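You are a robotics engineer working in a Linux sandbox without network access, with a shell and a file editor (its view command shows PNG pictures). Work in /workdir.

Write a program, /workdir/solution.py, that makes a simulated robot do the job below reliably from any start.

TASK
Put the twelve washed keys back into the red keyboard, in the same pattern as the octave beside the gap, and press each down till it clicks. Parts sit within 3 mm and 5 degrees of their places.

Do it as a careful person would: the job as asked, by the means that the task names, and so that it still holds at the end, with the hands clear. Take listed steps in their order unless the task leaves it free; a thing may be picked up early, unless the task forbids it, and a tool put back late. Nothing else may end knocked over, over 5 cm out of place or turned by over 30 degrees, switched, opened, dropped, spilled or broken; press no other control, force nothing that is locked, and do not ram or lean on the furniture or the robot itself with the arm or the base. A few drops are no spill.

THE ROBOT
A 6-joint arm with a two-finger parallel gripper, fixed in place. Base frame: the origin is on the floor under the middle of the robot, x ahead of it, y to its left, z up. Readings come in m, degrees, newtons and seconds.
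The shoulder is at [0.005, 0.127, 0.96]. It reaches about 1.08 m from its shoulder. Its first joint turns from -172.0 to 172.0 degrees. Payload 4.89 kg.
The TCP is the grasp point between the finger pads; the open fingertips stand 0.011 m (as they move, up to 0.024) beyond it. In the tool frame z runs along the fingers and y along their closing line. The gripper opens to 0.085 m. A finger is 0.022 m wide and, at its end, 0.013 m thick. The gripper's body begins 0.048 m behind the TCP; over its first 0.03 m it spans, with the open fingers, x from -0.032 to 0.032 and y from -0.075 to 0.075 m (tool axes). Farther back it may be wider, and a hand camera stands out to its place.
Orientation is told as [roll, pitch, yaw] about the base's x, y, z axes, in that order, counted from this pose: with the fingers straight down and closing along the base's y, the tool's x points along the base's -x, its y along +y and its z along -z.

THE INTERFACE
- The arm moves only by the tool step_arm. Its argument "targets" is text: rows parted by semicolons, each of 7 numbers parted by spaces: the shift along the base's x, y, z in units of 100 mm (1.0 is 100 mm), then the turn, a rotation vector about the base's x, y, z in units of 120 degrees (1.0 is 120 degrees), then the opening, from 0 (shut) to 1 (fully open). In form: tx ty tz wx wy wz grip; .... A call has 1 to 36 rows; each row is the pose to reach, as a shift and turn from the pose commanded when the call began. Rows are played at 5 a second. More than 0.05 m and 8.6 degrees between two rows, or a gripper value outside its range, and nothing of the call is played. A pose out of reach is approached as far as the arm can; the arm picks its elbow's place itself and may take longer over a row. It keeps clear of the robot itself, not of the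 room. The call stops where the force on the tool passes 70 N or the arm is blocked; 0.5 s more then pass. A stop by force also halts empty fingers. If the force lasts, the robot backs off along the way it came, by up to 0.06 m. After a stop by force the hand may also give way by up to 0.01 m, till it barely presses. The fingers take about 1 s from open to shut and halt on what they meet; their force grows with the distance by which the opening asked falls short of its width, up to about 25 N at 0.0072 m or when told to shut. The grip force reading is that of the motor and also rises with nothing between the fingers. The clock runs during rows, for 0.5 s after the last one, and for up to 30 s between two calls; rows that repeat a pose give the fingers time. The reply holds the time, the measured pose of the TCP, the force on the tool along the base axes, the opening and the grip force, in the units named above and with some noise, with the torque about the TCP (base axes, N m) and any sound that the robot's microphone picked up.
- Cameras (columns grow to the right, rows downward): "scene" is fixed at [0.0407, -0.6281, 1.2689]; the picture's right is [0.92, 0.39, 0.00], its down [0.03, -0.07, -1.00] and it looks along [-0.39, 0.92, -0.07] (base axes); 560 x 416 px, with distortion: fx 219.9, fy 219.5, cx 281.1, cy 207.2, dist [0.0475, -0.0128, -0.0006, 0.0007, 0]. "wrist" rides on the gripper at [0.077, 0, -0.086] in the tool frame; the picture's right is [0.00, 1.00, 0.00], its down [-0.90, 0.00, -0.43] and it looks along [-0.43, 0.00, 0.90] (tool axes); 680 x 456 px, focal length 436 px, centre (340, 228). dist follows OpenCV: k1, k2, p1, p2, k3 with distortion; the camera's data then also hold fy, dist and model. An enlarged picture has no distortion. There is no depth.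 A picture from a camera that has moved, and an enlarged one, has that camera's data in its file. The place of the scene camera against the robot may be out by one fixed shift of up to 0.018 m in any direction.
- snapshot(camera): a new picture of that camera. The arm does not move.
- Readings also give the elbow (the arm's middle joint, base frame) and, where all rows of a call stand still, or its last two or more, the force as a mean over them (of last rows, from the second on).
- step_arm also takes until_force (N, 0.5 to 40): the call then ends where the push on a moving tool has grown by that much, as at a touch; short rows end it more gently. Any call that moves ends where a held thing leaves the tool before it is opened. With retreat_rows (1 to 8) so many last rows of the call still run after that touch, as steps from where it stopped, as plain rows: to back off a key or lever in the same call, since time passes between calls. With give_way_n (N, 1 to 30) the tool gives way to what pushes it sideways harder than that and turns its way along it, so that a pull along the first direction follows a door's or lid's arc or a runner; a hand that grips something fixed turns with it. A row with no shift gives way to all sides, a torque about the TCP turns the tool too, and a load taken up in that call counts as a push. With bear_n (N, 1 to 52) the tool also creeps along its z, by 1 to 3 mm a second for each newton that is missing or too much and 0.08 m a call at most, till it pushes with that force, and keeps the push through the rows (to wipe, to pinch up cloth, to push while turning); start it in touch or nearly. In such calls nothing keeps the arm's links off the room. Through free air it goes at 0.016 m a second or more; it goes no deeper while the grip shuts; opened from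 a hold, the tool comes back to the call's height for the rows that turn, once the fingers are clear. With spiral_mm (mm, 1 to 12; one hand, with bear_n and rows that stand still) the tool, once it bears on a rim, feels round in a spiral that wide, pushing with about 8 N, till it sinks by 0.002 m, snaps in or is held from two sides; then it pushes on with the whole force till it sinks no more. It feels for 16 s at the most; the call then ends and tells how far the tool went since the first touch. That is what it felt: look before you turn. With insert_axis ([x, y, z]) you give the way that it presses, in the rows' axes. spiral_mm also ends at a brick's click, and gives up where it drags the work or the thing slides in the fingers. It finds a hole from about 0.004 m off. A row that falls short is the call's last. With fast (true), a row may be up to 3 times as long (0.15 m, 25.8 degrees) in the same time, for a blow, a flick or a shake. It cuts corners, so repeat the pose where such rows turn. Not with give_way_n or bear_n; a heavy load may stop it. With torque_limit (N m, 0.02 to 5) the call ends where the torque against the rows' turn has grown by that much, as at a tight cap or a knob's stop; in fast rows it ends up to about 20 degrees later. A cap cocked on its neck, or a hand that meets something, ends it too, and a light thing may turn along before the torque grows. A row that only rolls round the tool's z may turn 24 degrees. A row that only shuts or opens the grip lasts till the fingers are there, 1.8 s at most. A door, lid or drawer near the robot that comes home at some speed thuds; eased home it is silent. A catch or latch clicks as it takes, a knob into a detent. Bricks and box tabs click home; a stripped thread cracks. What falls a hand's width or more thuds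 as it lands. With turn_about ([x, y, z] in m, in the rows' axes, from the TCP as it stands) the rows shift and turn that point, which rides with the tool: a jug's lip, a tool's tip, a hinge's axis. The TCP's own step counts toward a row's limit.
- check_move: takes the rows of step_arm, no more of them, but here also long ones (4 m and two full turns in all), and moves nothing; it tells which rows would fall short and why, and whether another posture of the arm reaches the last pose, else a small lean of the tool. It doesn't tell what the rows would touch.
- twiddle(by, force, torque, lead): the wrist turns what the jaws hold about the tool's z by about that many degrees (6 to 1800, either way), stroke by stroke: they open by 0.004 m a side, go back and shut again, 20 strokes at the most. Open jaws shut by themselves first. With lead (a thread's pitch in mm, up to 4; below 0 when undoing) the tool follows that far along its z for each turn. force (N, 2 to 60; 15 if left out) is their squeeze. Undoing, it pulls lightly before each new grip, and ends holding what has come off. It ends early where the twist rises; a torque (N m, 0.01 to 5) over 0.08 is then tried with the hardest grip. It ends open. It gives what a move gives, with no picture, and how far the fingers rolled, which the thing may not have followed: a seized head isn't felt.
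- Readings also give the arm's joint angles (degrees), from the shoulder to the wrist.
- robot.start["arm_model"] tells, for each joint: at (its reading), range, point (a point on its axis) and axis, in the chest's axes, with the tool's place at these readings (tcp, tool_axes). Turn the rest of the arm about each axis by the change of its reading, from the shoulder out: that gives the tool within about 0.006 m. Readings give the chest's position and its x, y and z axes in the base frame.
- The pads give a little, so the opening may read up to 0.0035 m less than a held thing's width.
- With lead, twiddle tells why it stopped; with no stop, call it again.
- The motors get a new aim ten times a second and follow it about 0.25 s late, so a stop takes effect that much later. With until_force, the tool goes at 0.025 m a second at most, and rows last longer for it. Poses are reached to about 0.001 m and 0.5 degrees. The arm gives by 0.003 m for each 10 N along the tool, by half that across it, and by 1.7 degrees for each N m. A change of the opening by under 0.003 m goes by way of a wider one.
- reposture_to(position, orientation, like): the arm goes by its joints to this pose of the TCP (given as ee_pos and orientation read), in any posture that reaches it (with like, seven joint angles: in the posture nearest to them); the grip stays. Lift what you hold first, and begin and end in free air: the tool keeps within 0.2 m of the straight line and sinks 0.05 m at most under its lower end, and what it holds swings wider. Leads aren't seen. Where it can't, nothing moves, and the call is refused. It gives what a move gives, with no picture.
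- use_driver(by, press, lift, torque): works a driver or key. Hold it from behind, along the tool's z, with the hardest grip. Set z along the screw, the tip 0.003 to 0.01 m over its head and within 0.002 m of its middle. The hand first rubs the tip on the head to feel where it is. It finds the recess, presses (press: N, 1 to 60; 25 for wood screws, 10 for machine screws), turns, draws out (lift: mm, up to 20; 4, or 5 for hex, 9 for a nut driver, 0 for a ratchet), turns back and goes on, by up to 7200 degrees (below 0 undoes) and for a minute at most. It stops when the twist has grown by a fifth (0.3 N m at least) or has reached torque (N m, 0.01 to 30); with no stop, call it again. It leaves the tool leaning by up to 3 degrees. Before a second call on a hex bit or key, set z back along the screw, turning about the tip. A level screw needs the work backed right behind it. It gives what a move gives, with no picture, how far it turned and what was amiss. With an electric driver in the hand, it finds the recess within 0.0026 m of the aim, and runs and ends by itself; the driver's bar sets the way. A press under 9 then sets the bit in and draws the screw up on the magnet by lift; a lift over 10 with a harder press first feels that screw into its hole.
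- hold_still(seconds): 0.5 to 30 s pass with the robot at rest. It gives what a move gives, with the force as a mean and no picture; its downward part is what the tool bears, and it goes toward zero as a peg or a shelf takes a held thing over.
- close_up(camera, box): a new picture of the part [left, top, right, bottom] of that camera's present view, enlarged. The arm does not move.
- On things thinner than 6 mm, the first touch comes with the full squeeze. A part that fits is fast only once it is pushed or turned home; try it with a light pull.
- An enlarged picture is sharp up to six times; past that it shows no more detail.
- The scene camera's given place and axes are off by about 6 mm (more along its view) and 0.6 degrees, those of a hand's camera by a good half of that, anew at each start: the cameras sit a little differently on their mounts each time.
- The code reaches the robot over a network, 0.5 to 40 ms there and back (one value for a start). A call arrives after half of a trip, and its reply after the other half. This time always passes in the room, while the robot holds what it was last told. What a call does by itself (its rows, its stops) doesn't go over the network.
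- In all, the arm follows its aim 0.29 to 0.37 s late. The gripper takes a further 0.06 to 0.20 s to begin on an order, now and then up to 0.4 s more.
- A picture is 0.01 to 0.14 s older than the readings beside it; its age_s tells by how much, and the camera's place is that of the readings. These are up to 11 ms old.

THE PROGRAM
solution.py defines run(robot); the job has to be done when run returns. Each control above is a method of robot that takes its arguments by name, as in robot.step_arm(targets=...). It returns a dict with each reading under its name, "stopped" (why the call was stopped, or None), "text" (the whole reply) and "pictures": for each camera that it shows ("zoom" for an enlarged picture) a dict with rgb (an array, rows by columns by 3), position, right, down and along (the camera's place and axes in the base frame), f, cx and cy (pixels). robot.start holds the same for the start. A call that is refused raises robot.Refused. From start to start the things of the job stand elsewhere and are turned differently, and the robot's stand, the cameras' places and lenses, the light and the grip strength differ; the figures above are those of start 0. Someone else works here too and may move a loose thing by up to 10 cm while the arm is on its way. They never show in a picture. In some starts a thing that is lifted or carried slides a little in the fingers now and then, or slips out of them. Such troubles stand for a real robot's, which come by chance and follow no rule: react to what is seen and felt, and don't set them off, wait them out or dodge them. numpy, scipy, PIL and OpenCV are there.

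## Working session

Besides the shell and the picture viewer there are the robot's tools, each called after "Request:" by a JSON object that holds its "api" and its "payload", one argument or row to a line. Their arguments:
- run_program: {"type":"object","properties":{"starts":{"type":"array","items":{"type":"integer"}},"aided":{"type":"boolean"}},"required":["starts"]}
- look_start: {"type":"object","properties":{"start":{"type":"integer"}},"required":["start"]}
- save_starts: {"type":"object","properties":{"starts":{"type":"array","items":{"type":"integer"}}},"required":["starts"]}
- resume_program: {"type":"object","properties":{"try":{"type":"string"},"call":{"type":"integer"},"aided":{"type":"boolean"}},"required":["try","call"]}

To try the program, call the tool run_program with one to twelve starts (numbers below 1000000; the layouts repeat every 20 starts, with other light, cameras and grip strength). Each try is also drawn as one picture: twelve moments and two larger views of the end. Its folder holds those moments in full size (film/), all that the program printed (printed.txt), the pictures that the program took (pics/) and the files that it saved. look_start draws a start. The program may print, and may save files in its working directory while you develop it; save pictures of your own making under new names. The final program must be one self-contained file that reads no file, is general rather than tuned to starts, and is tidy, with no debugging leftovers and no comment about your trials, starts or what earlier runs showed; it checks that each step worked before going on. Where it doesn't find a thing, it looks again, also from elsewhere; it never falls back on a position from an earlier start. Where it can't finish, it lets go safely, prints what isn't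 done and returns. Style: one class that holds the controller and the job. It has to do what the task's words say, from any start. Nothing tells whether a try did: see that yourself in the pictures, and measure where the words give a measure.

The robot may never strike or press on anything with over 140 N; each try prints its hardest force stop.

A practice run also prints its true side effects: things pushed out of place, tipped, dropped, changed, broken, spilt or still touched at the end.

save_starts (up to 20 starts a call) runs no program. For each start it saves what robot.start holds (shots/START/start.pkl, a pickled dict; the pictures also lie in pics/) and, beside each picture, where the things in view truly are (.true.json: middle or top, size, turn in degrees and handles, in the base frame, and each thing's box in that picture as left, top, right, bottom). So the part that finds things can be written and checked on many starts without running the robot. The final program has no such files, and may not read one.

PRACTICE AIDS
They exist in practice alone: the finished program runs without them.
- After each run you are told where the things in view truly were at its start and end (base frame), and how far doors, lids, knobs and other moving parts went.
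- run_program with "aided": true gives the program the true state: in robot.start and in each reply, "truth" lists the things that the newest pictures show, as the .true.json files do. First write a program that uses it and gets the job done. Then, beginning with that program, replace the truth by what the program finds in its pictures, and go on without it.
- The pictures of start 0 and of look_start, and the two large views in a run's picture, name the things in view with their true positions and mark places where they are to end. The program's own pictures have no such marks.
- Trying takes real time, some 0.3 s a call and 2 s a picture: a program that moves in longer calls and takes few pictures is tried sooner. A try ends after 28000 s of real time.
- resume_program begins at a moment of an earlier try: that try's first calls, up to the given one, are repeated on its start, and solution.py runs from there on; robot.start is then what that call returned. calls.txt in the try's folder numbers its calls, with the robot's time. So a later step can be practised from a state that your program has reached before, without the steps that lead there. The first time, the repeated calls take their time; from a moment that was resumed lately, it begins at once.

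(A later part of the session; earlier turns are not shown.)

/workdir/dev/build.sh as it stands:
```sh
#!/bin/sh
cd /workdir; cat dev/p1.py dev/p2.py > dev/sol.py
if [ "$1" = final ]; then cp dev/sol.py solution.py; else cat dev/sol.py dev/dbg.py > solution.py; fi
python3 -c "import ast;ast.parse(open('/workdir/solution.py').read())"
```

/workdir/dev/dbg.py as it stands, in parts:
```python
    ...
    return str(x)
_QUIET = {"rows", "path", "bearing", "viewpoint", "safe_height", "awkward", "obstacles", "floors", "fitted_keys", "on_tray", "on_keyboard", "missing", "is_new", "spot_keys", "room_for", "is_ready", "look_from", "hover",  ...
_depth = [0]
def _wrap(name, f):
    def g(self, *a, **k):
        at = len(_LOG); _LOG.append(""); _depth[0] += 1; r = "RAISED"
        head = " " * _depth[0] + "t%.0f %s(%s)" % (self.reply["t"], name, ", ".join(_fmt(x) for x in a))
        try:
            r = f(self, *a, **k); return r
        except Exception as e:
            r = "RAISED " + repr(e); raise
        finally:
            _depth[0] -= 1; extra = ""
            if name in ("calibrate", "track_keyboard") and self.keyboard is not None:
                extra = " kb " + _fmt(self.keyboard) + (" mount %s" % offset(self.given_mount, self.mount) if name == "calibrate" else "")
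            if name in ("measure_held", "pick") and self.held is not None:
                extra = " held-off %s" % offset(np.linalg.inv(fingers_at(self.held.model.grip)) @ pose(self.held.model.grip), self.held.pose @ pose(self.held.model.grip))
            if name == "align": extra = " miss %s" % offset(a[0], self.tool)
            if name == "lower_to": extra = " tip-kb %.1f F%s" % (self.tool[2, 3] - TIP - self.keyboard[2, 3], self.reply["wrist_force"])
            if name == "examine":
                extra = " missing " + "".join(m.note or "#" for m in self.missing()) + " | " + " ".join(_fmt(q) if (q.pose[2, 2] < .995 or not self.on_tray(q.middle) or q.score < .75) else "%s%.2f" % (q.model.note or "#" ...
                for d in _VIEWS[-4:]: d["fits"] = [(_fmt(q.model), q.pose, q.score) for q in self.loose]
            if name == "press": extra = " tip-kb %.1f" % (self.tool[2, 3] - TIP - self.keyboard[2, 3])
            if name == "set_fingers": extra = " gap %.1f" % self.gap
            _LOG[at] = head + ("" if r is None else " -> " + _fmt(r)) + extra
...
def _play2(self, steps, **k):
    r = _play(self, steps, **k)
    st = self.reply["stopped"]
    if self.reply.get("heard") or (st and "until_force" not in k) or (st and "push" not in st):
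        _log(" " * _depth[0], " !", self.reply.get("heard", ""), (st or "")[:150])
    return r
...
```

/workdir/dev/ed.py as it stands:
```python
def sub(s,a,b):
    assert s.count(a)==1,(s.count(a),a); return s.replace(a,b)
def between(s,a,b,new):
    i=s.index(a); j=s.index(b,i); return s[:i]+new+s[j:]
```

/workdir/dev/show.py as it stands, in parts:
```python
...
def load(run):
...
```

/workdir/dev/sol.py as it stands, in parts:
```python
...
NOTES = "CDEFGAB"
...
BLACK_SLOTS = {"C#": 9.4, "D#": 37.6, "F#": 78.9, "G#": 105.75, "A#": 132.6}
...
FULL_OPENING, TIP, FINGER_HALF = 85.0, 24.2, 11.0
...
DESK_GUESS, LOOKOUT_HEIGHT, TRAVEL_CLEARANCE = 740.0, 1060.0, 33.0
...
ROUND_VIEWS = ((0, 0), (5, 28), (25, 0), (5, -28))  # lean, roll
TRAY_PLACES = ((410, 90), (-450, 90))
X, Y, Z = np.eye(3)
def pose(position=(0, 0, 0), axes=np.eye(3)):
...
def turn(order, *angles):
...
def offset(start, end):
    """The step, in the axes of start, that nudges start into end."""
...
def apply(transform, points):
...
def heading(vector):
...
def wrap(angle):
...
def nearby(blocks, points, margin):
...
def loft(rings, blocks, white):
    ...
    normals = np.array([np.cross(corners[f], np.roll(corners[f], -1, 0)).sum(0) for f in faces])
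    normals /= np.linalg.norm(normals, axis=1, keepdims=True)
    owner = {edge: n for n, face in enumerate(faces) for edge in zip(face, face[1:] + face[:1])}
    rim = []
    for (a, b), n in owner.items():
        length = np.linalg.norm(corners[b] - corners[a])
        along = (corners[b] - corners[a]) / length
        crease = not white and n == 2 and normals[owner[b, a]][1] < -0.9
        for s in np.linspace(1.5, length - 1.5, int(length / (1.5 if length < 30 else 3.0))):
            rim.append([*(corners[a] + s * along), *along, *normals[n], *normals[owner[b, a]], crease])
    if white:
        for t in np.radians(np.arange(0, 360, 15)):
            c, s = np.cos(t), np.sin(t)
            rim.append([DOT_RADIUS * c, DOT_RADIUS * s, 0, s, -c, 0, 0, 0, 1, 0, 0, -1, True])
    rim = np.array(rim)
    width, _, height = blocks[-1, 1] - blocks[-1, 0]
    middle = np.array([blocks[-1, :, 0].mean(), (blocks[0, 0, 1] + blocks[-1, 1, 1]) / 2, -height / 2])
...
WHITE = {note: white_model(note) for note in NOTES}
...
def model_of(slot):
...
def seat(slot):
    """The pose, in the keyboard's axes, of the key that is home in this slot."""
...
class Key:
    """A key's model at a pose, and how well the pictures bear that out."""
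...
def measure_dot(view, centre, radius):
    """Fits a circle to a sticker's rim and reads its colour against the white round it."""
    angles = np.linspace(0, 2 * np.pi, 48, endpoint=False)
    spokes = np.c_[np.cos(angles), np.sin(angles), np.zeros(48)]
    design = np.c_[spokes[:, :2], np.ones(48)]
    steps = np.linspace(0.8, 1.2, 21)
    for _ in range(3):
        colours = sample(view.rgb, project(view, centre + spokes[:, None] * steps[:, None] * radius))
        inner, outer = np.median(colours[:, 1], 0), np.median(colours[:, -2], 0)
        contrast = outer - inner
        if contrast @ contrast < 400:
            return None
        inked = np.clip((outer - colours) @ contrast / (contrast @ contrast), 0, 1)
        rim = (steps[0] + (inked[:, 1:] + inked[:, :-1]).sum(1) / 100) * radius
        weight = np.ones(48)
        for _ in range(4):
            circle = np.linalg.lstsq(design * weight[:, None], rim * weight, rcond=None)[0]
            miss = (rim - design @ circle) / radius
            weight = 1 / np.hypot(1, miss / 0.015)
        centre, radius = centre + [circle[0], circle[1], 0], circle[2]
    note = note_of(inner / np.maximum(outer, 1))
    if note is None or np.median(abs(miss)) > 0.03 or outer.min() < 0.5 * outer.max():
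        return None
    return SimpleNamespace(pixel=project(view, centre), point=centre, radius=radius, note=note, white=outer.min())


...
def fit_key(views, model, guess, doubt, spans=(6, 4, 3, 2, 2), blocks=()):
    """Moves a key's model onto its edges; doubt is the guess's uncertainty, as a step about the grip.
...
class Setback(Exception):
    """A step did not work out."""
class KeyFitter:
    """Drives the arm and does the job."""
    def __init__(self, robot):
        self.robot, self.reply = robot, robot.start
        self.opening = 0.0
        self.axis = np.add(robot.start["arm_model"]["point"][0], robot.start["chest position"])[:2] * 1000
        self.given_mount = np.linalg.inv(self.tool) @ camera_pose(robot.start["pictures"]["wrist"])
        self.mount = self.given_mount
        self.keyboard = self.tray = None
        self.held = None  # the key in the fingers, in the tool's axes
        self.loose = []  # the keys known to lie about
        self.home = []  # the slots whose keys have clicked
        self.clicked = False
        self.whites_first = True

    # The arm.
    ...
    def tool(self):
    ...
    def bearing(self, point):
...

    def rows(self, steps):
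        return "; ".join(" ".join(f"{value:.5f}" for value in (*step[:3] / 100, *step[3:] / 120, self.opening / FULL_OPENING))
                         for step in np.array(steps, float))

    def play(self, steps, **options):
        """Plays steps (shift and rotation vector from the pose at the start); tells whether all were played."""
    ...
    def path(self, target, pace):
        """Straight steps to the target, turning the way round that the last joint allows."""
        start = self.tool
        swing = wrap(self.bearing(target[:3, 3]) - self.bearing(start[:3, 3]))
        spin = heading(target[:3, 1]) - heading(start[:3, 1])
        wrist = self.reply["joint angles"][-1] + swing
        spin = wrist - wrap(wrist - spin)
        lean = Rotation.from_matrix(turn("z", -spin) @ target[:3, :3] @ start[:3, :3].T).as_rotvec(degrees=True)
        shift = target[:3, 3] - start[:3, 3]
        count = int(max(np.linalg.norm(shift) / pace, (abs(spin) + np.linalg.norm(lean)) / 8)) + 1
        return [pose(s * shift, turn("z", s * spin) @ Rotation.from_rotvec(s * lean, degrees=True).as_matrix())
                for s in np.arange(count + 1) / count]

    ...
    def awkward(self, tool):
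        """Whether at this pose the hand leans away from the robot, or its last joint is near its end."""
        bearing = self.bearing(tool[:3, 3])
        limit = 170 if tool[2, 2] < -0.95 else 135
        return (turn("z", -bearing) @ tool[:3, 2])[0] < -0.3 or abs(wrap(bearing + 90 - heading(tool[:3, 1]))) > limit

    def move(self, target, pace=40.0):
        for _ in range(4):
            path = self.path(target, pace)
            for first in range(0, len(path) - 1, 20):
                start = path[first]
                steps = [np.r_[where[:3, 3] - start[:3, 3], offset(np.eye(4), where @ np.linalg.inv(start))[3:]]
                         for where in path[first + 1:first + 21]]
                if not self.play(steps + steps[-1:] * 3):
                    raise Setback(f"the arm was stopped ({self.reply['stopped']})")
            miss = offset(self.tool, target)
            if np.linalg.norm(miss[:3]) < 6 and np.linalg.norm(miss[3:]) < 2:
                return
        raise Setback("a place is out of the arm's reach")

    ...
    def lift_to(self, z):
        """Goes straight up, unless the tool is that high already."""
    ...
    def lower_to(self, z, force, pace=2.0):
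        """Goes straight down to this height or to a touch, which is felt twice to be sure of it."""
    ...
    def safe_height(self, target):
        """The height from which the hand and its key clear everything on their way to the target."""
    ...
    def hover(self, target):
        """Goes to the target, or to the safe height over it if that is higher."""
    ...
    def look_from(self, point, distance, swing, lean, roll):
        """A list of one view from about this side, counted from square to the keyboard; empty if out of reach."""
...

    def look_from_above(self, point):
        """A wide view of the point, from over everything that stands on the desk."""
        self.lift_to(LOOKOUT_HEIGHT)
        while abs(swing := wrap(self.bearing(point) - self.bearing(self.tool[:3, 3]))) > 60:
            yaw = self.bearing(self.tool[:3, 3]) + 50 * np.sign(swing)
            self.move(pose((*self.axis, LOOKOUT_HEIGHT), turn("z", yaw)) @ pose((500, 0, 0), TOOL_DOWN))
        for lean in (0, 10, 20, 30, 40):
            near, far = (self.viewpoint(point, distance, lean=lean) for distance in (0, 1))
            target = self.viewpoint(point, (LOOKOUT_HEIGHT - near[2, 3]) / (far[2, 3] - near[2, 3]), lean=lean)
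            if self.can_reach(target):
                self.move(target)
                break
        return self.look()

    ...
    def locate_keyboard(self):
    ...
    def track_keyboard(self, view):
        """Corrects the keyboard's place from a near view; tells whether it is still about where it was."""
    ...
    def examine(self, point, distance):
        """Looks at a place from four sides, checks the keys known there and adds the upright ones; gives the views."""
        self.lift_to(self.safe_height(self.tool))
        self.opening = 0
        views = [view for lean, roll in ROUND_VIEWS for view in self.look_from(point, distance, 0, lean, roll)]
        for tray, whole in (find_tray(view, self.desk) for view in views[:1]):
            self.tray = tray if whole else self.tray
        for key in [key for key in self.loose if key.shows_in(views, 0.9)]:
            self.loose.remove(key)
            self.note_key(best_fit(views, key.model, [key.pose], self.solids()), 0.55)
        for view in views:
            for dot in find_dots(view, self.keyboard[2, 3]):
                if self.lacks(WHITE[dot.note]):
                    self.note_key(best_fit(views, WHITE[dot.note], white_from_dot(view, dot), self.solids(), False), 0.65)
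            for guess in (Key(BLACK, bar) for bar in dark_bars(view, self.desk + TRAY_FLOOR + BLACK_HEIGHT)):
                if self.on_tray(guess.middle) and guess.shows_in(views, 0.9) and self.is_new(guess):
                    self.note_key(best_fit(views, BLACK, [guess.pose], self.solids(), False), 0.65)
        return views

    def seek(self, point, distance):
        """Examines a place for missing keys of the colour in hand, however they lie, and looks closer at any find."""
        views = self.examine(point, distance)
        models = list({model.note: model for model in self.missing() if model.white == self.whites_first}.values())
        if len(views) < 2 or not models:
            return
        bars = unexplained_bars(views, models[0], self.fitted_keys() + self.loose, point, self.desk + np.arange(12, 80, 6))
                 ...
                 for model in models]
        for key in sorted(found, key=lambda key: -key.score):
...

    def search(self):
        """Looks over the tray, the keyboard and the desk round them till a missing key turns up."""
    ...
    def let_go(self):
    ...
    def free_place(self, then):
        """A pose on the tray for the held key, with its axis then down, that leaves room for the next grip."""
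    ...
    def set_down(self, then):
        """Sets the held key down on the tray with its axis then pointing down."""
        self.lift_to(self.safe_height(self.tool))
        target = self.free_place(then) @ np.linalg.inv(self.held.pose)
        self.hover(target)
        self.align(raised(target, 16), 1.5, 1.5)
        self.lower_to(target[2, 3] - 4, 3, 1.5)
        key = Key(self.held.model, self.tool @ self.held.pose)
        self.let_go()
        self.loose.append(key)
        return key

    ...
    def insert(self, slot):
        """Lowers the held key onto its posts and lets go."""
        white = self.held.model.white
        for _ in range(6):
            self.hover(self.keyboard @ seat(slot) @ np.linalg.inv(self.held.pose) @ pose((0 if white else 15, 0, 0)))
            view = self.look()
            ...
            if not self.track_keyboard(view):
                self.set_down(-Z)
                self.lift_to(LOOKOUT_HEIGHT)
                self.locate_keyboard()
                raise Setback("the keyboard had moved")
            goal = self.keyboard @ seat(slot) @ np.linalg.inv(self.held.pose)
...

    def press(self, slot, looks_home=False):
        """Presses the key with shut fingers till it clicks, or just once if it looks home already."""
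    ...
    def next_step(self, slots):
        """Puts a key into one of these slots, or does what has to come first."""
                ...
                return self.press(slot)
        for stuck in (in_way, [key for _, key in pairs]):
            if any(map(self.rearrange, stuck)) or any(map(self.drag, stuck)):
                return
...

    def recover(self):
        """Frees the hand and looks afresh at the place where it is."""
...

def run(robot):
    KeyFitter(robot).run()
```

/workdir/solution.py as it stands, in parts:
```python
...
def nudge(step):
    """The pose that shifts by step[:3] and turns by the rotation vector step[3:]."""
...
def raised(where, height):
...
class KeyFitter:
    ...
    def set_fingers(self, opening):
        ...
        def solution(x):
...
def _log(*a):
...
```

```bash
cd /workdir/dev; cp p1.py p1_v2.py; cp p2.py p2_v2.py; cat > e1.py <<'E'
from ed import *
s=open('p1.py').read()
s=sub(s,"""        for s in np.linspace(1.5, length - 1.5, int(length / (1.5 if length < 30 else 3.0))):""",
"""        spacing = 3.0 if length > 30 else 1.5 if white else 0.7
        for s in np.linspace(1.5, length - 1.5, int(length / spacing)):""")
open('p1.py','w').write(s)
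s=open('p2.py').read()
s=sub(s,"""        self.axis = np.add(robot.start["arm_model"]["point"][0], robot.start["chest position"])[:2] * 1000
""","""        arm = robot.start["arm_model"]
        joints = np.array(arm["point"]) * 1000
        self.axis = joints[0, :2] + np.array(robot.start["chest position"][:2]) * 1000
        self.wrist_aside = (joints[5] - joints[0]) @ arm["axis"][1]
        self.wrist_length = (joints[5] - np.array(arm["tcp"]) * 1000) @ np.negative(arm["axis"][6])
""")
s=sub(s,"""    def rows(self, steps):""",'''    def end_joints(self, tool):
        """The angles of the first and the last joint with the tool at this pose."""
        wrist = apply(tool, -self.wrist_length * Z)
        radius = max(np.linalg.norm(wrist[:2] - self.axis), abs(self.wrist_aside))
        first = self.bearing(wrist) - np.degrees(np.arcsin(self.wrist_aside / radius))
        return first, heading((turn("z", first) @ Y @ tool[:3, :3])[1::-1])

    def rows(self, steps):''')
s=between(s,"        swing = wrap(self.bearing(target[:3, 3])","        lean = Rotation",'''        (first, _), (new_first, new_last) = self.end_joints(start), self.end_joints(target)
        spin = wrap(new_first - first) + self.reply["joint angles"][-1] - new_last
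        spin += wrap(heading(target[:3, 1]) - heading(start[:3, 1]) - spin)
''')
s=between(s,"        bearing = self.bearing(tool[:3, 3])\n        limit","    def move(",'''        first, last = self.end_joints(tool)
        return turn("z", first) @ X @ tool[:3, 2] < -0.3 or abs(last) > 168

''')
s=sub(s,'''"""Whether at this pose the hand leans away from the robot, or''','''"""Whether at this pose the fingers point back at the robot, or''')
s=sub(s,"""        target = self.free_place(then) @ np.linalg.inv(self.held.pose)
""","""        key = Key(self.held.model, self.free_place(then))
        target = key.pose @ np.linalg.inv(self.held.pose)
""")
s=sub(s,"""        key = Key(self.held.model, self.tool @ self.held.pose)
        self.let_go()
""","""        self.let_go()
""")
s=sub(s,"        for _ in range(6):\n            self.hover(self.keyboard @ seat","        for _ in range(4):\n            self.hover(self.keyboard @ seat")
s=sub(s,"""                self.set_down(-Z)
                self.lift_to(LOOKOUT_HEIGHT)
                self.locate_keyboard()
                raise Setback("the keyboard had moved")""","""                raise Setback("the keyboard is no longer where it was")""")
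s=s.replace("model.white == self.whites_first","model.white == self.on_whites").replace("        self.whites_first = True\n","        self.on_whites = True  # the colour of the keys that are being put in\n")
s=sub(s,"""        for stuck in (in_way, [key for _, key in pairs]):
""","""        wanted = [key for _, key in pairs]
        beside = [key for key in keys if any(nearby(key.blocks, other.spine, 30) for other in in_way + wanted)]
        for stuck in (in_way, wanted, beside):
""")
s=between(s,"    def recover(self):","def run(robot):",'''    def free_hand(self):
        """Sets down or lets go what the fingers hold; gives the place on the desk that the hand is over then."""
        if self.held:
            self.set_down(Key(self.held.model, self.tool @ self.held.pose).down)
        elif self.gap > max(self.opening, 3):
            self.let_go()
        return apply(self.tool, TIP * Z) * (X + Y) + (self.desk + 25) * Z

    def recover(self):
        """Frees the hand, makes sure of the keyboard and looks afresh at the place where the hand was."""
        place = self.free_hand()
        if not self.track_keyboard(self.look_from_above(self.keyboard[:3, 3])):
            self.locate_keyboard()
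        self.seek(place, 330)

    def fill(self, slots):
        """Fills these slots, and recovers from setbacks on the way."""
        self.on_whites = slots[0] in WHITE
        setbacks, upset = 0, False
        for _ in range(STEP_LIMIT):
            todo = [slot for slot in slots if slot not in self.home]
            if not todo or setbacks > SETBACK_LIMIT:
                return
            try:
                if upset:
                    self.recover()
                upset = False
                self.next_step(todo)
            except (Setback, self.robot.Refused) as setback:
                print(f"Setback: {setback}.")
                setbacks, upset = setbacks + 1, True

    def review(self):
        """Looks over the finished octave and presses again any key that stands proud."""
        views = self.look_round(apply(self.keyboard, (70, 50, 0)), 280)
        for slot in list(self.home):
            where = self.keyboard @ seat(slot)
            key = fit_key(views, model_of(slot), where, (1, 1, 4, 2, 1, 1))
            self.seen = getattr(self, "seen", []) + ["%s %.2f %s" % (slot, key.score, offset(where, key.pose)[:4].round(1))]
            if key.score > 0.5 and key.middle[2] - Key(key.model, where).middle[2] > 2.5:
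                self.home.remove(slot)
                self.clicked = False
                self.press(slot)

    def withdraw(self):
        """Lets go of any key, on the tray or else just where it is, and takes the hand clear."""
        try:
            if self.tray is not None:
                self.free_hand()
        except (Setback, self.robot.Refused):
            if self.held:
                self.held = None
                self.lower_to(self.desk + TIP, 3)
                self.let_go()
        self.play(np.linspace(0, (0, 0, 100, 0, 0, 0), 6)[1:])

    def run(self):
        try:
            self.locate_keyboard()
            self.search()
            self.fill(NOTES)
            self.examine(np.mean([key.middle for key in self.loose] or [self.tray[:3, 3]], 0), 280)
            self.fill(list(BLACK_SLOTS))
            self.review()
        except (Setback, self.robot.Refused) as setback:
            print(f"Stopped: {setback}.")
        self.withdraw()
        todo = [slot for slot in (*NOTES, *BLACK_SLOTS) if slot not in self.home]
        print(f"Not done: the keys for {', '.join(todo)} are not home." if todo else "All twelve keys are home.")


''')
s=sub(s,"""        self.lift_to(self.safe_height(self.tool))
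        self.opening = 0
        views = [view for lean, roll in ROUND_VIEWS for view in self.look_from(point, distance, 0, lean, roll)]
""","""        views = self.look_round(point, distance)
""")
s=sub(s,"    def look_from_above(self, point):",'''    def look_round(self, point, distance):
        """Views of the point from four sides, with the fingers shut."""
        self.lift_to(self.safe_height(self.tool))
        self.opening = 0
        return [view for lean, roll in ROUND_VIEWS for view in self.look_from(point, distance, 0, lean, roll)]

    def look_from_above(self, point):''')
open('p2.py','w').write(s)
s=open('p1.py').read()
s=sub(s,"TRAY_PLACES =","STEP_LIMIT, SETBACK_LIMIT = 60, 10\nTRAY_PLACES =")
open('p1.py','w').write(s)
s=open('dbg.py').read()
s=sub(s,'_QUIET = {','_QUIET = {"end_joints", "look_round", ')
s=sub(s,'            if name == "press":','            if name == "review": extra = " " + " | ".join(self.seen)\n            if name == "press":')
s=sub(s,'(st and "push" not in st)','(st and "as much as was asked" not in st)')
open('dbg.py','w').write(s)
E
python3 e1.py; ./build.sh; python3 t21.py 2>&1 | grep tray | head -13 | sed 's/([^)]*)//g'; python3 - <<'E'
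import sys,pickle; sys.path.insert(0,'/workdir/dev')
from sol import *
s=pickle.load(open('/workdir/shots/10/start.pkl','rb'))
k=KeyFitter(SimpleNamespace(start=s)); print(k.wrist_aside,k.wrist_length,k.end_joints(k.tool),s['joint angles'])
E
cat exp_drop.py
```

```text
   tray 0.93/0.83 | 0.82/0.72 | 0.79/0.69 | 0.84/0.80 | 0.73/0.68
   tray 0.85/0.70 | 0.91/0.73 | 0.74/0.59 | 0.91/0.78 | 0.87/0.77
   tray 0.83/0.69 | 0.88/0.79 | 0.78/0.66 | 0.88/0.73 | 0.77/0.65
   tray 0.85/0.78 | 0.93/0.93 | 0.72/0.63 | 0.86/0.72 | 0.83/0.80
   tray 0.91/0.71 | 0.84/0.68 | 0.78/0.66 | 0.84/0.71 | 0.81/0.68
   tray 0.89/0.70 | 0.89/0.72 | 0.81/0.74 | 0.81/0.68 | 0.83/0.71
   tray 0.82/0.73 | 0.83/0.75 | 0.90/0.79 | 0.83/0.76 | 0.83/0.74
   tray 0.82/0.77 | 0.80/0.74 | 0.85/0.77 | 0.85/0.75 | 0.78/0.69
   tray 0.85/0.73 | 0.79/0.68 | 0.77/0.69 | 0.78/0.70 | 0.85/0.73
   tray 0.74/0.67 | 0.88/0.81 | 0.82/0.75 | 0.83/0.75 | 0.84/0.78
   tray 0.83/0.71 | 0.82/0.78 | 0.88/0.75 | 0.87/0.75 | 0.84/0.74
   tray 0.90/0.73 | 0.89/0.74 | 0.83/0.71 | 0.85/0.76 | 0.89/0.76
   tray 0.82/0.76 | 0.82/0.72 | 0.88/0.70 | 0.79/0.67 | 0.81/0.71
134.01930000000002 242.1 (np.float64(51.67829328572512), np.float64(51.67829328572512)) [51.7, -9.1, 0.0, 109.9, 100.8, 90.0, 51.7]
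"""Puts the twelve washed keys back into the red practice keyboard.

Lengths are in mm, angles in degrees, poses are 4 x 4 matrices. The keyboard and each key have the
axes x (towards the high notes), y (towards the rear) and z (up). A white key's origin is the middle
of its dot, a black key's the middle of its top, the keyboard's that of the gap's C when it is home.
"""
from itertools import permutations
from types import SimpleNamespace

import cv2
import numpy as np
from scipy.ndimage import gaussian_filter1d
from scipy.optimize import least_squares
from scipy.spatial.transform import Rotation

# The keyboard and its keys.
NOTES = "CDEFGAB"
DOT_HUES = (0, 27, 55, 125, 215, 275, 335)
PITCH, DOT_RADIUS = 23.5, 8.55
HEAD_HALF, FRONT, SHOULDER, REAR, WHITE_HEIGHT = 11.1, -17.5, 30.0, 116.8, 20.0
TAILS = dict(C=(-11.1, 2.15), D=(-6.6, 6.6), E=(-2.15, 11.1), F=(-11.1, 0.9),
             G=(-7.55, 4.45), A=(-4.45, 7.55), B=(-0.9, 11.1))
BLACK_SLOTS = {"C#": 9.4, "D#": 37.6, "F#": 78.9, "G#": 105.75, "A#": 132.6}
BLACK_ROW, BLACK_RISE, BLACK_HEIGHT = 74.75, 10.3, 30.3
FIXED_DOTS = (-7, -6, -5, -4, -3, -2, -1, 7)
POST_HEIGHT = 10.0
DESK_GUESS = 740.0

# The hand.
TOOL_DOWN = np.diag([-1.0, 1.0, -1.0])
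FULL_OPENING, TIP = 85.0, 24.2

# The way of working.
LOOKOUT_HEIGHT = 1060.0
TRAVEL_CLEARANCE = 33.0
TRAY_LEVEL = -32.0
CALIBRATION_VIEWS = ((-80, 220, 50, 0, 0), (-60, 240, 0, 0, 25), (0, 280, 0, 30, 0), (0, 280, 0, -5, 0),
                     (-60, 240, 0, 0, -25), (-80, 220, -50, 0, 0))
SEARCH_PLACES = ((400, 0), (400, 110), (-450, 0), (-450, 110), (0, 50), (600, 50), (-650, 50))


def pose(position=(0, 0, 0), axes=np.eye(3)):
    result = np.eye(4)
    result[:3, :3], result[:3, 3] = axes, position
    return result


def turn(order, *angles):
    return Rotation.from_euler(order, angles if len(angles) > 1 else angles[0], degrees=True).as_matrix()


def nudge(step):
    """The pose that shifts by step[:3] and turns by the rotation vector step[3:]."""
    return pose(step[:3], Rotation.from_rotvec(step[3:], degrees=True).as_matrix())


def offset(start, end):
    """The step, in the axes of start, that nudges start into end."""
    between = np.linalg.inv(start) @ end
    return np.r_[between[:3, 3], Rotation.from_matrix(between[:3, :3]).as_rotvec(degrees=True)]


def apply(transform, points):
    return np.asarray(points, float) @ transform[:3, :3].T + transform[:3, 3]


def heading(vector):
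    return np.degrees(np.arctan2(vector[1], vector[0]))


def wrap(angle):
    return (angle + 180) % 360 - 180


def box(xs, ys, zs):
    return np.array([(x, y, z) for x in xs for y in ys for z in zs], float)


def project(view, points):
    local = (np.asarray(points, float) - view.pose[:3, 3]) @ view.pose[:3, :3]
    return local[..., :2] / np.maximum(local[..., 2:], 1.0) * view.f + view.centre


def on_level(view, pixels, z):
    """Where the rays through these pixels meet the level plane at height z."""
    flat = (np.asarray(pixels, float) - view.centre) / view.f
    rays = np.concatenate([flat, np.ones_like(flat[..., :1])], -1) @ view.pose[:3, :3].T
    return view.pose[:3, 3] + rays * (z - view.pose[2, 3]) / np.minimum(rays[..., 2:], -0.02)


def sample(image, pixels):
    grid = np.asarray(pixels, np.float32)
    rows = grid.reshape(-1, grid.shape[-2], 2)
    values = cv2.remap(image, rows, None, cv2.INTER_LINEAR, borderMode=cv2.BORDER_REPLICATE)
    return values.reshape(grid.shape[:-1] + image.shape[2:])


def unhidden(view, pixels):
    """Which of these pixels lie in the picture and beside the fingers."""
    height, width = view.free.shape
    x, y = np.moveaxis(np.round(pixels).astype(int), -1, 0)
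    inside = (x > 1) & (x < width - 2) & (y > 1) & (y < height - 2)
    return inside & (view.free[np.clip(y, 0, height - 1), np.clip(x, 0, width - 1)] > 0)


def finger_parts(opening):
    """The corners of boxes round the fingers and their links, in the tool's axes."""
    tip, inner = TIP - 13.3 * ((opening - 10) / 75) ** 2, opening / 2
    parts = []
    for side in (-1, 1):
        parts.append(box((-11.5, 11.5), (side * (inner - 0.3), side * (inner + 14.5)), (tip + 0.5, tip - 45)))
        parts.append(box((-15, 19), (side * (inner + 1), side * (inner + 36)), (tip - 36, tip - 70)))
    return parts


def make_view(picture, tool, mount, opening):
    rgb = picture["rgb"].astype(np.float32)
    view = SimpleNamespace(rgb=rgb, low=rgb.min(2), high=rgb.max(2), f=picture["f"], tool=tool, pose=tool @ mount,
                           centre=np.array([picture["cx"], picture["cy"]]) - 0.5,
                           free=np.ones(rgb.shape[:2], np.uint8))
    for part in finger_parts(opening):
        cv2.fillConvexPoly(view.free, cv2.convexHull(np.round(project(view, apply(tool, part))).astype(np.int32)), 0)
    return view


def loft(rings, white):
    """A key's model from its outlines, top first: its faces, and points along each face's rim."""
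    rings = np.array(rings, float)
    levels, count = rings.shape[:2]
    corners = rings.reshape(-1, 3)
    faces = [list(range(count)), list(range(levels * count - 1, (levels - 1) * count - 1, -1))]
    for upper in range(0, (levels - 1) * count, count):
        for i in range(count):
            j = (i + 1) % count
            faces.append([upper + i, upper + count + i, upper + count + j, upper + j])
    normals = np.array([np.cross(corners[f], np.roll(corners[f], -1, 0)).sum(0) for f in faces])
    normals /= np.linalg.norm(normals, axis=1, keepdims=True)
    owner = {edge: n for n, face in enumerate(faces) for edge in zip(face, face[1:] + face[:1])}
    rim = []
    for (a, b), n in owner.items():
        length = np.linalg.norm(corners[b] - corners[a])
        along = (corners[b] - corners[a]) / length
        crease = n == 0 if white else n == 2 and normals[owner[b, a]][1] < -0.9
        for s in np.linspace(1.5, length - 1.5, int(length / (1.5 if length < 30 else 3.0))):
            rim.append([*(corners[a] + s * along), *along, *normals[n], *normals[owner[b, a]], crease])
    if white:
        for t in np.radians(np.arange(0, 360, 15)):
            c, s = np.cos(t), np.sin(t)
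            rim.append([DOT_RADIUS * c, DOT_RADIUS * s, 0, s, -c, 0, 0, 0, 1, 0, 0, -1, True])
    rim = np.array(rim)
    return SimpleNamespace(white=white, corners=corners, faces=faces, normals=normals, points=rim[:, :3],
                           along=rim[:, 3:6], normal=rim[:, 6:9], neighbour=rim[:, 9:12], crease=rim[:, 12] > 0)


def white_model(note):
    left, right = TAILS[note]
    outline = [(-HEAD_HALF, FRONT), (HEAD_HALF, FRONT)]
    outline += [(HEAD_HALF, SHOULDER), (right, SHOULDER)] if right < HEAD_HALF else []
    outline += [(right, REAR), (left, REAR)]
    outline += [(left, SHOULDER), (-HEAD_HALF, SHOULDER)] if left > -HEAD_HALF else []
    model = loft([[(x, y, z) for x, y in outline] for z in (0, -WHITE_HEIGHT)], True)
    model.grip = np.array([(left + right) / 2, 45.0, -10.5])
    model.width, model.height = right - left, WHITE_HEIGHT
    return model


def black_model():
    levels = ((5.15, -36.3, 0), (5.85, -42.35, -8.6), (6.15, -42.35, -BLACK_HEIGHT))
    model = loft([[(-x, y, z), (x, y, z), (x, 42.35, z), (-x, 42.35, z)] for x, y, z in levels], False)
    model.grip = np.array([0, 0, -12.0])
    model.width, model.height = 12.5, BLACK_HEIGHT
    return model


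WHITE = {note: white_model(note) for note in NOTES}
BLACK = black_model()


def find_dots(view, z):
    """The round, coloured stickers on white ground, taken to lie level at about height z."""
    smooth = cv2.GaussianBlur(view.low, (0, 0), 0.6)
    holes = []
    for level in range(40, 250, 12):
        contours, tree = cv2.findContours((smooth > level).astype(np.uint8), cv2.RETR_CCOMP, cv2.CHAIN_APPROX_NONE)
        for contour, links in zip(contours, tree[0] if contours else ()):
            if links[3] >= 0 and 20 <= len(contour) <= 400:
                middle, (short, long), _ = cv2.fitEllipse(contour)
                if short > max(7, 0.35 * long) and abs(cv2.contourArea(contour) / (np.pi / 4 * short * long) - 1) < 0.06:
                    holes.append((short, np.array(middle), contour[:, 0]))
    dots = []
    for size, middle, contour in sorted(holes, key=lambda hole: -hole[0]):
        if all(np.linalg.norm(dot.pixel - middle) > size / 2 for dot in dots):
            centre = on_level(view, middle, z)
            dot = measure_dot(view, centre, np.linalg.norm(on_level(view, contour, z) - centre, axis=1).mean())
            dots += [dot] if dot else []
    return dots


def measure_dot(view, centre, radius):
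    """Fits a circle to a sticker's rim and reads its colour against the white round it."""
    angles = np.linspace(0, 2 * np.pi, 48, endpoint=False)
    spokes = np.c_[np.cos(angles), np.sin(angles), np.zeros(48)]
    design = np.c_[spokes[:, :2], np.ones(48)]
    steps = np.linspace(0.8, 1.2, 21)
    for _ in range(3):
        colours = sample(view.rgb, project(view, centre + spokes[:, None] * steps[:, None] * radius))
        inner, outer = np.median(colours[:, 1], 0), np.median(colours[:, -2], 0)
        contrast = outer - inner
        if contrast @ contrast < 400:
            return None
        inked = np.clip((outer - colours) @ contrast / (contrast @ contrast), 0, 1)
        rim = (steps[0] + (inked[:, 1:] + inked[:, :-1]).sum(1) / 100) * radius
        weight = np.ones(48)
        for _ in range(4):
            circle = np.linalg.lstsq(design * weight[:, None], rim * weight, rcond=None)[0]
            miss = (rim - design @ circle) / radius
            weight = 1 / np.hypot(1, miss / 0.015)
        centre, radius = centre + [circle[0], circle[1], 0], circle[2]
    tint = inner / np.maximum(outer, 1)
    hue, saturation, _ = cv2.cvtColor(tint[None, None], cv2.COLOR_RGB2HSV)[0, 0]
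    if np.median(abs(miss)) > 0.03 or saturation < 0.1 or outer.min() < 0.5 * outer.max():
        return None
    return SimpleNamespace(pixel=project(view, centre), point=centre, radius=radius, hue=float(hue),
                           saturation=float(saturation), white=float(outer.min()))


def silhouette(view, model, where, least_facing=0.0):
    """The mask of those faces of a key that face the camera by more than this cosine."""
    mask = np.zeros(view.free.shape, np.uint8)
    corners = np.round(project(view, apply(where, model.corners)) * 16).astype(np.int32)
    eye = apply(np.linalg.inv(where), view.pose[:3, 3])
    for face, normal in zip(model.faces, model.normals):
        towards = eye - model.corners[face].mean(0)
        if normal @ towards > least_facing * np.linalg.norm(towards):
            cv2.fillPoly(mask, [corners[face]], 1, shift=4)
    return mask


def find_edges(view, model, where, span):
    """Seeks the key's edges within span pixels of where the model shows them.

    A black key's faces mirror the light when they are seen at a grazing angle, so they count as outside it.
    """
    towards = apply(np.linalg.inv(where), view.pose[:3, 3]) - model.points
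    towards /= np.linalg.norm(towards, axis=1, keepdims=True)
    own, beyond = (model.normal * towards).sum(1), (model.neighbour * towards).sum(1)
    seen = (own > 0) & (beyond <= 0) if model.white else (own > 0.16) & (beyond < 0.33)
    seen = (seen | model.crease & (own > 0.3)) & (abs((model.along * towards).sum(1)) < 0.92)
    points = model.points[seen]
    pixels = project(view, apply(where, points))
    along = project(view, apply(where, points + model.along[seen])) - pixels
    outward = along[:, ::-1] * [-1, 1] / np.maximum(np.linalg.norm(along, axis=1, keepdims=True), 1e-6)
    mask = silhouette(view, model, where, 0 if model.white else 0.33)
    clear = sample(mask, (pixels + 2.5 * outward)[None])[0] == 0
    keep = (clear | model.crease[seen]) & unhidden(view, pixels + 2 * outward) & unhidden(view, pixels - 2 * outward)
    points, pixels, outward = points[keep], pixels[keep], outward[keep]
    if not keep.any():
        return points, pixels, outward, np.zeros(0)
    steps = np.arange(-span - 3, span + 3.1, 0.5)
    grey = sample(view.low if model.white else view.high, pixels[:, None] + steps[:, None] * outward[:, None])
    slope = gaussian_filter1d(grey, 1.4, axis=1, order=1) * (-2 if model.white else 2)
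    peaks = (slope >= np.roll(slope, 1, 1)) & (slope >= np.roll(slope, -1, 1)) & (abs(steps) <= span)
    best = np.argmax(peaks * np.sqrt(np.maximum(slope, 0)) * np.exp(-(steps / span) ** 2), 1).clip(1, len(steps) - 2)
    before, at, after = (slope[np.arange(len(best)), best + k] for k in (-1, 0, 1))
    shift = steps[best] + np.clip(0.25 * (after - before) / np.maximum(2 * at - before - after, 1e-6), -0.25, 0.25)
    strength = np.clip(at / (10 if model.white else 5), 0, 1) * peaks[np.arange(len(best)), best]
    return points, pixels + shift[:, None] * outward, outward, strength


def fit_key(views, model, guess, doubt, spans=(6, 4, 3, 2, 2)):
    """Moves a key's model onto its edges; doubt is the guess's uncertainty, as a step about the grip.

    Returns the pose and the share of the model's edges that the pictures bear out.
    """
    about, back = guess @ pose(model.grip), pose(-model.grip)
    step, share = np.zeros(6), 0.0
    for span in spans:
        edges = [(view, *find_edges(view, model, about @ nudge(step) @ back, span)) for view in views]
        strength = np.concatenate([edge[4] for edge in edges])
        if len(strength) < 20:
            return guess, 0.0

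        def misses(trial):
            where = about @ nudge(trial) @ back
            return np.concatenate([((project(view, apply(where, points)) - found) * outward).sum(1)
                                   for view, points, found, outward, _ in edges])

        miss = misses(step)
        slopes = np.stack([(misses(step + 0.01 * unit) - miss) / 0.01 for unit in np.eye(6)], 1)
        change, prior = np.zeros(6), np.diag(1 / np.square(doubt))
        for scale in (1.0, 0.5, 0.25, 0.25):
            weight = strength * 100 / len(miss) / (1 + ((miss + slopes @ change) / (scale * span)) ** 2) ** 2
< truncated lines 307-599 >
...              pixels.append(dot.pixel)
        return np.reshape(places, (-1, 3)), np.reshape(pixels, (-1, 2))

    def calibrate(self, first_view):
        """Finds the camera's true mount and the keyboard's pose together, from several sides."""
        sightings = [(first_view, *self.match_dots(first_view))]
        for x, distance, swing, lean, roll in CALIBRATION_VIEWS:
            point = apply(self.keyboard, (x, 0, 0))
            square = wrap(2 * (heading(self.keyboard[:, 1]) - self.bearing(point))) / 2
            for extra in (0, 15, 30):
                target = self.viewpoint(point, distance, square + swing, lean + extra, roll)
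                if self.can_reach(target):
                    self.move(target)
                    view = self.look()
                    sightings.append((view, *self.match_dots(view)))
                    break
        if sum(len(places) >= 4 for _, places, _ in sightings) < 4:
            return False

        def solution(x):
            return self.given_mount @ nudge(x[:6]), self.keyboard @ pose(x[6:9], turn("z", x[9]))

        def misses(x):
            mount, keyboard = solution(x)
            for view, _, _ in sightings:
                view.pose = view.tool @ mount
            return np.concatenate([(project(view, apply(keyboard, places)) - pixels).ravel()
                                   for view, places, pixels in sightings] + [x[:3] / 30, x[3:6] / 5])

        fit = least_squares(misses, np.zeros(10), loss="soft_l1", f_scale=0.3)
        if np.percentile(abs(fit.fun), 90) > 0.6:
            return False
        self.mount, self.keyboard = solution(fit.x)
        return True

    def track_keyboard(self, view):
        """Corrects the keyboard's place from a near view; tells whether it is still about where it was."""
        places, pixels = self.match_dots(view)
        if len(places) < 2:
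            return False
        seen = apply(np.linalg.inv(self.keyboard), on_level(view, pixels, self.keyboard[2, 3]))
        shift = np.median(seen - places, 0)
        if np.linalg.norm(shift) > 1.5:
            return False
        self.keyboard = self.keyboard @ pose(shift)
        return True

    def locate_keyboard(self):
        for _ in range(3):
            if self.calibrate(self.find_keyboard()):
                return
        raise Setback("the keyboard could not be measured")

    # The loose keys.

    def rest_height(self, model):
        return self.keyboard[2, 3] + TRAY_LEVEL + model.height

    def in_keyboard(self, where):
        """Whether a key at this pose is one of those that sit in the keyboard."""
        x, y, _ = apply(np.linalg.inv(self.keyboard), where[:3, 3])
        return -8 * PITCH < x < 8 * PITCH and FRONT - 10 < y < REAR

    def spot_keys(self, view):
        """The keys that stand upright on the tray or the desk in this view."""
        found = []
        for dot in find_dots(view, self.rest_height(WHITE["C"])):
            note = note_of(dot)
            if abs(dot.radius - DOT_RADIUS) < 1.2 and not self.in_keyboard(pose(dot.point)):
                where, share = fit_key([view], WHITE[note], white_from_dot(view, dot, note), (3, 3, 2, .2, .2, 3))
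                found += [SimpleNamespace(model=WHITE[note], pose=where, share=share)] if share > 0.6 else []
        for bar in dark_bars(view, self.rest_height(BLACK)):
            if not self.in_keyboard(bar):
                where, share = self.fit_black(view, bar)
                if share > 0.8 and unhidden(view, project(view, apply(where, BLACK.points))).mean() > 0.6:
                    found.append(SimpleNamespace(model=BLACK, pose=where, share=share))
        keys = []
        for key in sorted(found, key=lambda key: -key.share):
            if not any(self.same_key(key, other) for other in keys):
                keys.append(key)
        return keys

    @staticmethod
    def fit_black(view, guess):
        fits = [fit_key([view], BLACK, guess @ pose(axes=turn("z", angle)), (5, 5, 1, .2, .2, 5)) for angle in (0, 180)]
        return max(fits, key=lambda fit: fit[1] + 0.07 * (fit[0][:2, 1] @ view.pose[:2, 2] > 0))

    @staticmethod
    def same_key(one, other):
        near = abs(offset(one.pose, other.pose)[:2]) < (12, 50)
        return one.model is other.model and (one.model.white or near.all())

    def note_keys(self, view):
        keys = self.spot_keys(view)
        self.loose = [old for old in self.loose if not any(self.same_key(old, key) for key in keys)] + keys
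        return keys

    def find_key(self, model):
        """The nearest known loose key of this kind; looks round the keyboard if there is none."""
        places = sorted((apply(self.keyboard, (x, y, 0)) for x, y in SEARCH_PLACES), key=lambda p: np.hypot(*p[:2]))
        while not (keys := [key for key in self.loose if key.model is model]):
            if not places:
                raise Setback("the key is nowhere to be seen")
            self.note_keys(self.look_from_above(places.pop(0)))
        whites = [key.pose[:3, 3] for key in self.loose if key.model.white]
        self.tray = np.mean(whites, 0) if len(whites) > 3 else getattr(self, "tray", self.keyboard[:3, 3])
        return min(keys, key=lambda key: np.linalg.norm(key.pose[:3, 3] - self.tray))

    def pick(self, model):
        """Takes a key of this kind from where it stands."""
        self.opening = model.width + 10
        grip = fingers_at(model.grip)
        for _ in range(6):
            key = self.find_key(model)
            self.loose = [other for other in self.loose if other is not key]
            target = key.pose @ grip
            self.travel(raised(target, self.safe_height() - target[2, 3]))
            view = self.look()
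            where, share = fit_key([view], model, key.pose, (3, 3, 1, .1, .1, 3), (12, 8, 5, 3, 2, 2))
            if share > 0.75:
                break
            self.note_keys(view)
        else:
            raise Setback("the key could not be made out from near")
        where = pose(where[:3, 3], turn("z", heading(where[:3, 0])))
        target = where @ grip
        self.align(raised(target, 5 - model.grip[2]), across=0.6, along=1.0)
        if self.lower_to(target[2, 3], force=5, pace=3):
            raise Setback("the fingers met something beside the key")
        self.set_fingers(0)
        if abs(self.gap - model.width) > 2:
            raise Setback("the fingers did not close on the key")
        _, y, z = (np.linalg.inv(where) @ self.tool)[:3, 3]
        self.held = SimpleNamespace(model=model, pose=np.linalg.inv(fingers_at((model.grip[0], y, z - TIP))))

    # Putting a key in.

    def measure_held(self, view):
        """Finds how the key sits in the fingers."""
        model, guess = self.held.model, view.tool @ self.held.pose
        where, share = fit_key([view], model, guess, (.3, 4, 4, 5, .2, .3), (12, 8, 5, 3, 2, 2))
        if share < 0.5:
            raise Setback("the key does not show in the fingers")
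        if (abs(offset(guess @ pose(model.grip), where @ pose(model.grip))[1:4]) < (1.2, 2, 1.5)).all():
            where, _ = fit_key([view], model, guess, (.3, .5, .03, .03, .03, .3))
        self.held.pose = np.linalg.inv(view.tool) @ where

    def insert(self, slot):
        """Lowers the held key onto its posts and lets go."""
        model = self.held.model
        for _ in range(4):
            goal = self.keyboard @ seat(slot) @ np.linalg.inv(self.held.pose)
            self.travel(raised(goal, self.safe_height() - goal[2, 3]) @ pose((0 if model.white else 15, 0, 0)))
            view = self.look()
            self.measure_held(view)
            if not self.track_keyboard(view):
                self.locate_keyboard()
                continue
            goal = self.keyboard @ seat(slot) @ np.linalg.inv(self.held.pose)
            self.align(raised(goal, WHITE_HEIGHT + BLACK_RISE + 3))
            floor = self.keyboard[2, 3] + TIP + (0.7 if model.white else BLACK_RISE - 3)
            self.lower_to(floor, force=3)
            if self.tool[2, 3] - goal[2, 3] < POST_HEIGHT + 2:
                self.set_fingers(model.width + 4)
                self.held = None
                return
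        raise Setback("the key would not go into its slot")

    def press(self, slot):
        """Presses the key with shut fingers till it clicks."""
        model = WHITE.get(slot, BLACK)
        x = model.grip[0] + {"C": 2, "F": 2, "E": -2, "B": -2}.get(slot, 0)
        for y, force in ((0, 12), (-25, 15), (35, 15), (0, 25)):
            top = self.keyboard @ seat(slot) @ fingers_at((x, model.grip[1] + y, 0))
            self.lift_to(top[2, 3] + POST_HEIGHT + 7)
            self.set_fingers(0)
            self.move(raised(top, POST_HEIGHT + 4))
            self.lower_to(top[2, 3] - force / 1.6, force, pace=1.5)
            if self.clicks:
                return
        raise Setback("the key did not click")

    # The job.

    def fit(self, slot):
        self.pick(WHITE.get(slot, BLACK))
        self.clicks = 0
        self.insert(slot)
        self.press(slot)
        self.home.append(slot)

    def run(self):
        self.opening = 20
        try:
            self.locate_keyboard()
            for slot in (*NOTES, *BLACK_SLOTS):
                self.fit(slot)
        except Setback as setback:
            print(f"Stopped: {setback}.")
        self.lift_to(self.tool[2, 3] + 100)
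        print("Keys home:", " ".join(self.home))


def run(robot):
    KeyFitter(robot).run()


# ---------------- development only ----------------
import pickle as _pk, time as _tm, traceback as _tb
np.set_printoptions(precision=1, suppress=True, linewidth=200)
_LOG = []
_VIEWS = []
def _log(*a):
    _LOG.append(" ".join(str(x) for x in a))
def _fmt(x):
    if isinstance(x, np.ndarray) and x.shape == (4, 4):
        return "%s%s" % (x[:3, 3], Rotation.from_matrix(x[:3, :3]).as_euler("xyz", degrees=True))
    if isinstance(x, SimpleNamespace):
        if hasattr(x, "n"): return "view%d" % x.n
        if hasattr(x, "model"): return _fmt(x.model) + _fmt(x.pose) + ("q%.2f" % x.share if hasattr(x, "share") else "")
        if hasattr(x, "corners"): return next((n for n in WHITE if WHITE[n] is x), "blk")
        return "ns"
    if isinstance(x, (list, tuple)): return "[" + ", ".join(_fmt(y) for y in x) + "]"
    if isinstance(x, (float, np.floating)): return "%.2f" % x
    return str(x)
_QUIET = {"rows", "path", "bearing", "viewpoint", "safe_height", "rest_height", "in_keyboard", "same_key", "dot_indices", "play", "look", "match_dots", "fit_black", "can_reach", "move", "lift_to", "note_keys", "run", "__init__"} | set(globals().get("_MORE_QUIET", ()))
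_depth = [0]
def _wrap(name, f):
    def g(self, *a, **k):
        at = len(_LOG); _LOG.append(""); _depth[0] += 1; r = "RAISED"
        head = " " * _depth[0] + "t%.0f %s(%s)" % (self.reply["t"], name, ", ".join(_fmt(x) for x in a))
        try:
            r = f(self, *a, **k); return r
        except Exception as e:
            r = "RAISED " + repr(e); raise
        finally:
            _depth[0] -= 1; extra = ""
            if name in ("calibrate", "track_keyboard") and self.keyboard is not None:
                extra = " kb " + _fmt(self.keyboard) + (" mount %s" % offset(self.given_mount, self.mount) if name == "calibrate" else "")
            if name in ("measure_held", "pick") and self.held is not None:
                extra = " held-off %s" % offset(np.linalg.inv(fingers_at(self.held.model.grip)) @ pose(self.held.model.grip), self.held.pose @ pose(self.held.model.grip))
            if name == "align": extra = " miss %s" % offset(a[0], self.tool)
            if name == "lower_to": extra = " tip-kb %.1f F%s" % (self.tool[2, 3] - TIP - self.keyboard[2, 3], self.reply["wrist_force"])
            if name == "set_fingers": extra = " gap %.1f" % self.gap
            _LOG[at] = head + ("" if r is None else " -> " + _fmt(r)) + extra
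    return g
for _n, _f in list(vars(KeyFitter).items()):
    if callable(_f) and not isinstance(_f, staticmethod) and _n not in _QUIET:
        setattr(KeyFitter, _n, _wrap(_n, _f))
_play = KeyFitter.play
def _play2(self, steps, **k):
    r = _play(self, steps, **k)
    st = self.reply["stopped"]
    if self.reply.get("heard") or (st and "until_force" not in k) or (st and "push" not in st):
        _log(" " * _depth[0], " !", self.reply.get("heard", ""), (st or "")[:150])
    return r
KeyFitter.play = _play2
_look = KeyFitter.look
def _look2(self, *a, **k):
    v = _look(self, *a, **k); v.n = len(_VIEWS)
    _VIEWS.append(dict(tool=v.tool, mount=self.mount, gap=self.gap, f=v.f, cx=v.centre[0] + .5, cy=v.centre[1] + .5, keyboard=self.keyboard, home=list(self.home),
                       held=None if self.held is None else (_fmt(self.held.model), self.held.pose), png=cv2.imencode(".png", v.rgb.astype(np.uint8))[1]))
    return v
KeyFitter.look = _look2
_fit = fit_key
def fit_key(views, model, guess, *a, **k):
    r = _fit(views, model, guess, *a, **k)
    _VIEWS[views[0].n].setdefault("fits", []).append((_fmt(model), r[0], r[1]))
    return r
def run(robot):
    t0 = _tm.process_time()
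    try:
        KeyFitter(robot).run()
    except Exception:
        _log(_tb.format_exc()); print(_tb.format_exc()[-600:])
    _log("cpu %.0f views %d" % (_tm.process_time() - t0, len(_VIEWS)))
    open("log.txt", "w").write("\n".join(_LOG) + "\n"); _pk.dump(_VIEWS, open("views.pkl", "wb"))

def run(robot):
    k = KeyFitter(robot); k.opening = 0
    rng = np.random.default_rng(int(abs(robot.start["ee_pos"][0]) * 1e4))
    cases = []
    try:
        k.locate_keyboard()
        order = list(rng.permutation(list(NOTES)))[:4] + ["C#", "F#", "A#"]
        k.note_keys(k.look_from_above(apply(k.keyboard, (400, 80, 0))))
        for i, slot in enumerate(order):
            model = WHITE.get(slot, BLACK)
            try:
                k.pick(model)
            except Setback:
                k.opening = 30; k.lift_to(850); k.held = None; continue
            start = k.tool; goal = k.keyboard @ seat(slot) @ np.linalg.inv(k.held.pose)
            s = rng.uniform(0.05, 1.0)
            mid = start @ nudge(offset(start, goal) * s)
            k.travel(raised(mid, k.safe_height() - mid[2, 3]))
            here = k.tool[:3, 3].copy(); k.set_fingers(40); k.held = None; k.set_fingers(0); k.lift_to(900)
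            here[2] = 745; n0 = len(_VIEWS); T = {}
            for d, sw, le, ro in ((330, 0, -10, 0), (300, 0, 10, 28), (300, 0, 10, -28)):
                t = k.viewpoint(here, d, sw, le, ro)
                if not k.can_reach(t): t = k.viewpoint(here, d, sw, le + 20, ro)
                k.move(t); k.look()
            k.play(np.zeros((1, 6)))
            cases.append(dict(slot=slot, here=here, views=list(range(n0, len(_VIEWS))), truth=k.reply["truth"]))
    except Exception:
        print(_tb.format_exc()[-400:])
    open("log.txt", "w").write("\n".join(_LOG) + "\n"); _pk.dump(_VIEWS, open("views.pkl", "wb")); _pk.dump(cases, open("cases.pkl", "wb"))
```

```bash
cd /workdir/dev; cat > exp_slip.py <<'E'

_hover = KeyFitter.hover
_insert = KeyFitter.insert
def _insert2(self, slot):
    if not hasattr(self, "_rng"):
        self._rng = np.random.default_rng(int(abs(self.robot.start["ee_pos"][0]) * 1e4) + _SEED)
        self._drop = set(self._rng.choice(list(NOTES), _NW, replace=False)) | set(self._rng.choice(list(BLACK_SLOTS), _NB, replace=False))
    if slot in self._drop:
        self._drop.remove(slot)
        goal = self.keyboard @ seat(slot) @ np.linalg.inv(self.held.pose)
        z = self.safe_height(goal); self.lift_to(z)
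        s = self._rng.uniform(0.0, 1.0)
        mid = self.tool @ nudge(offset(self.tool, raised(goal, z - goal[2, 3])) * s)
        self.move(mid); held = self.held; self.held = None
        self.set_fingers(self.gap + 8); self.set_fingers(0); self.held = held
        _log("DROPPED", slot, "s=%.2f" % s); print("drop", slot, "%.2f" % s)
    return _insert(self, slot)
KeyFitter.insert = _insert2
E
cat > slip.sh <<'E'
#!/bin/sh
cd /workdir/dev; ./build.sh; echo "_SEED, _NW, _NB = $1, $2, $3" >> ../solution.py; cat exp_slip.py >> ../solution.py
E
chmod +x slip.sh; ./slip.sh 1 1 1
```

```text
(no output)
```

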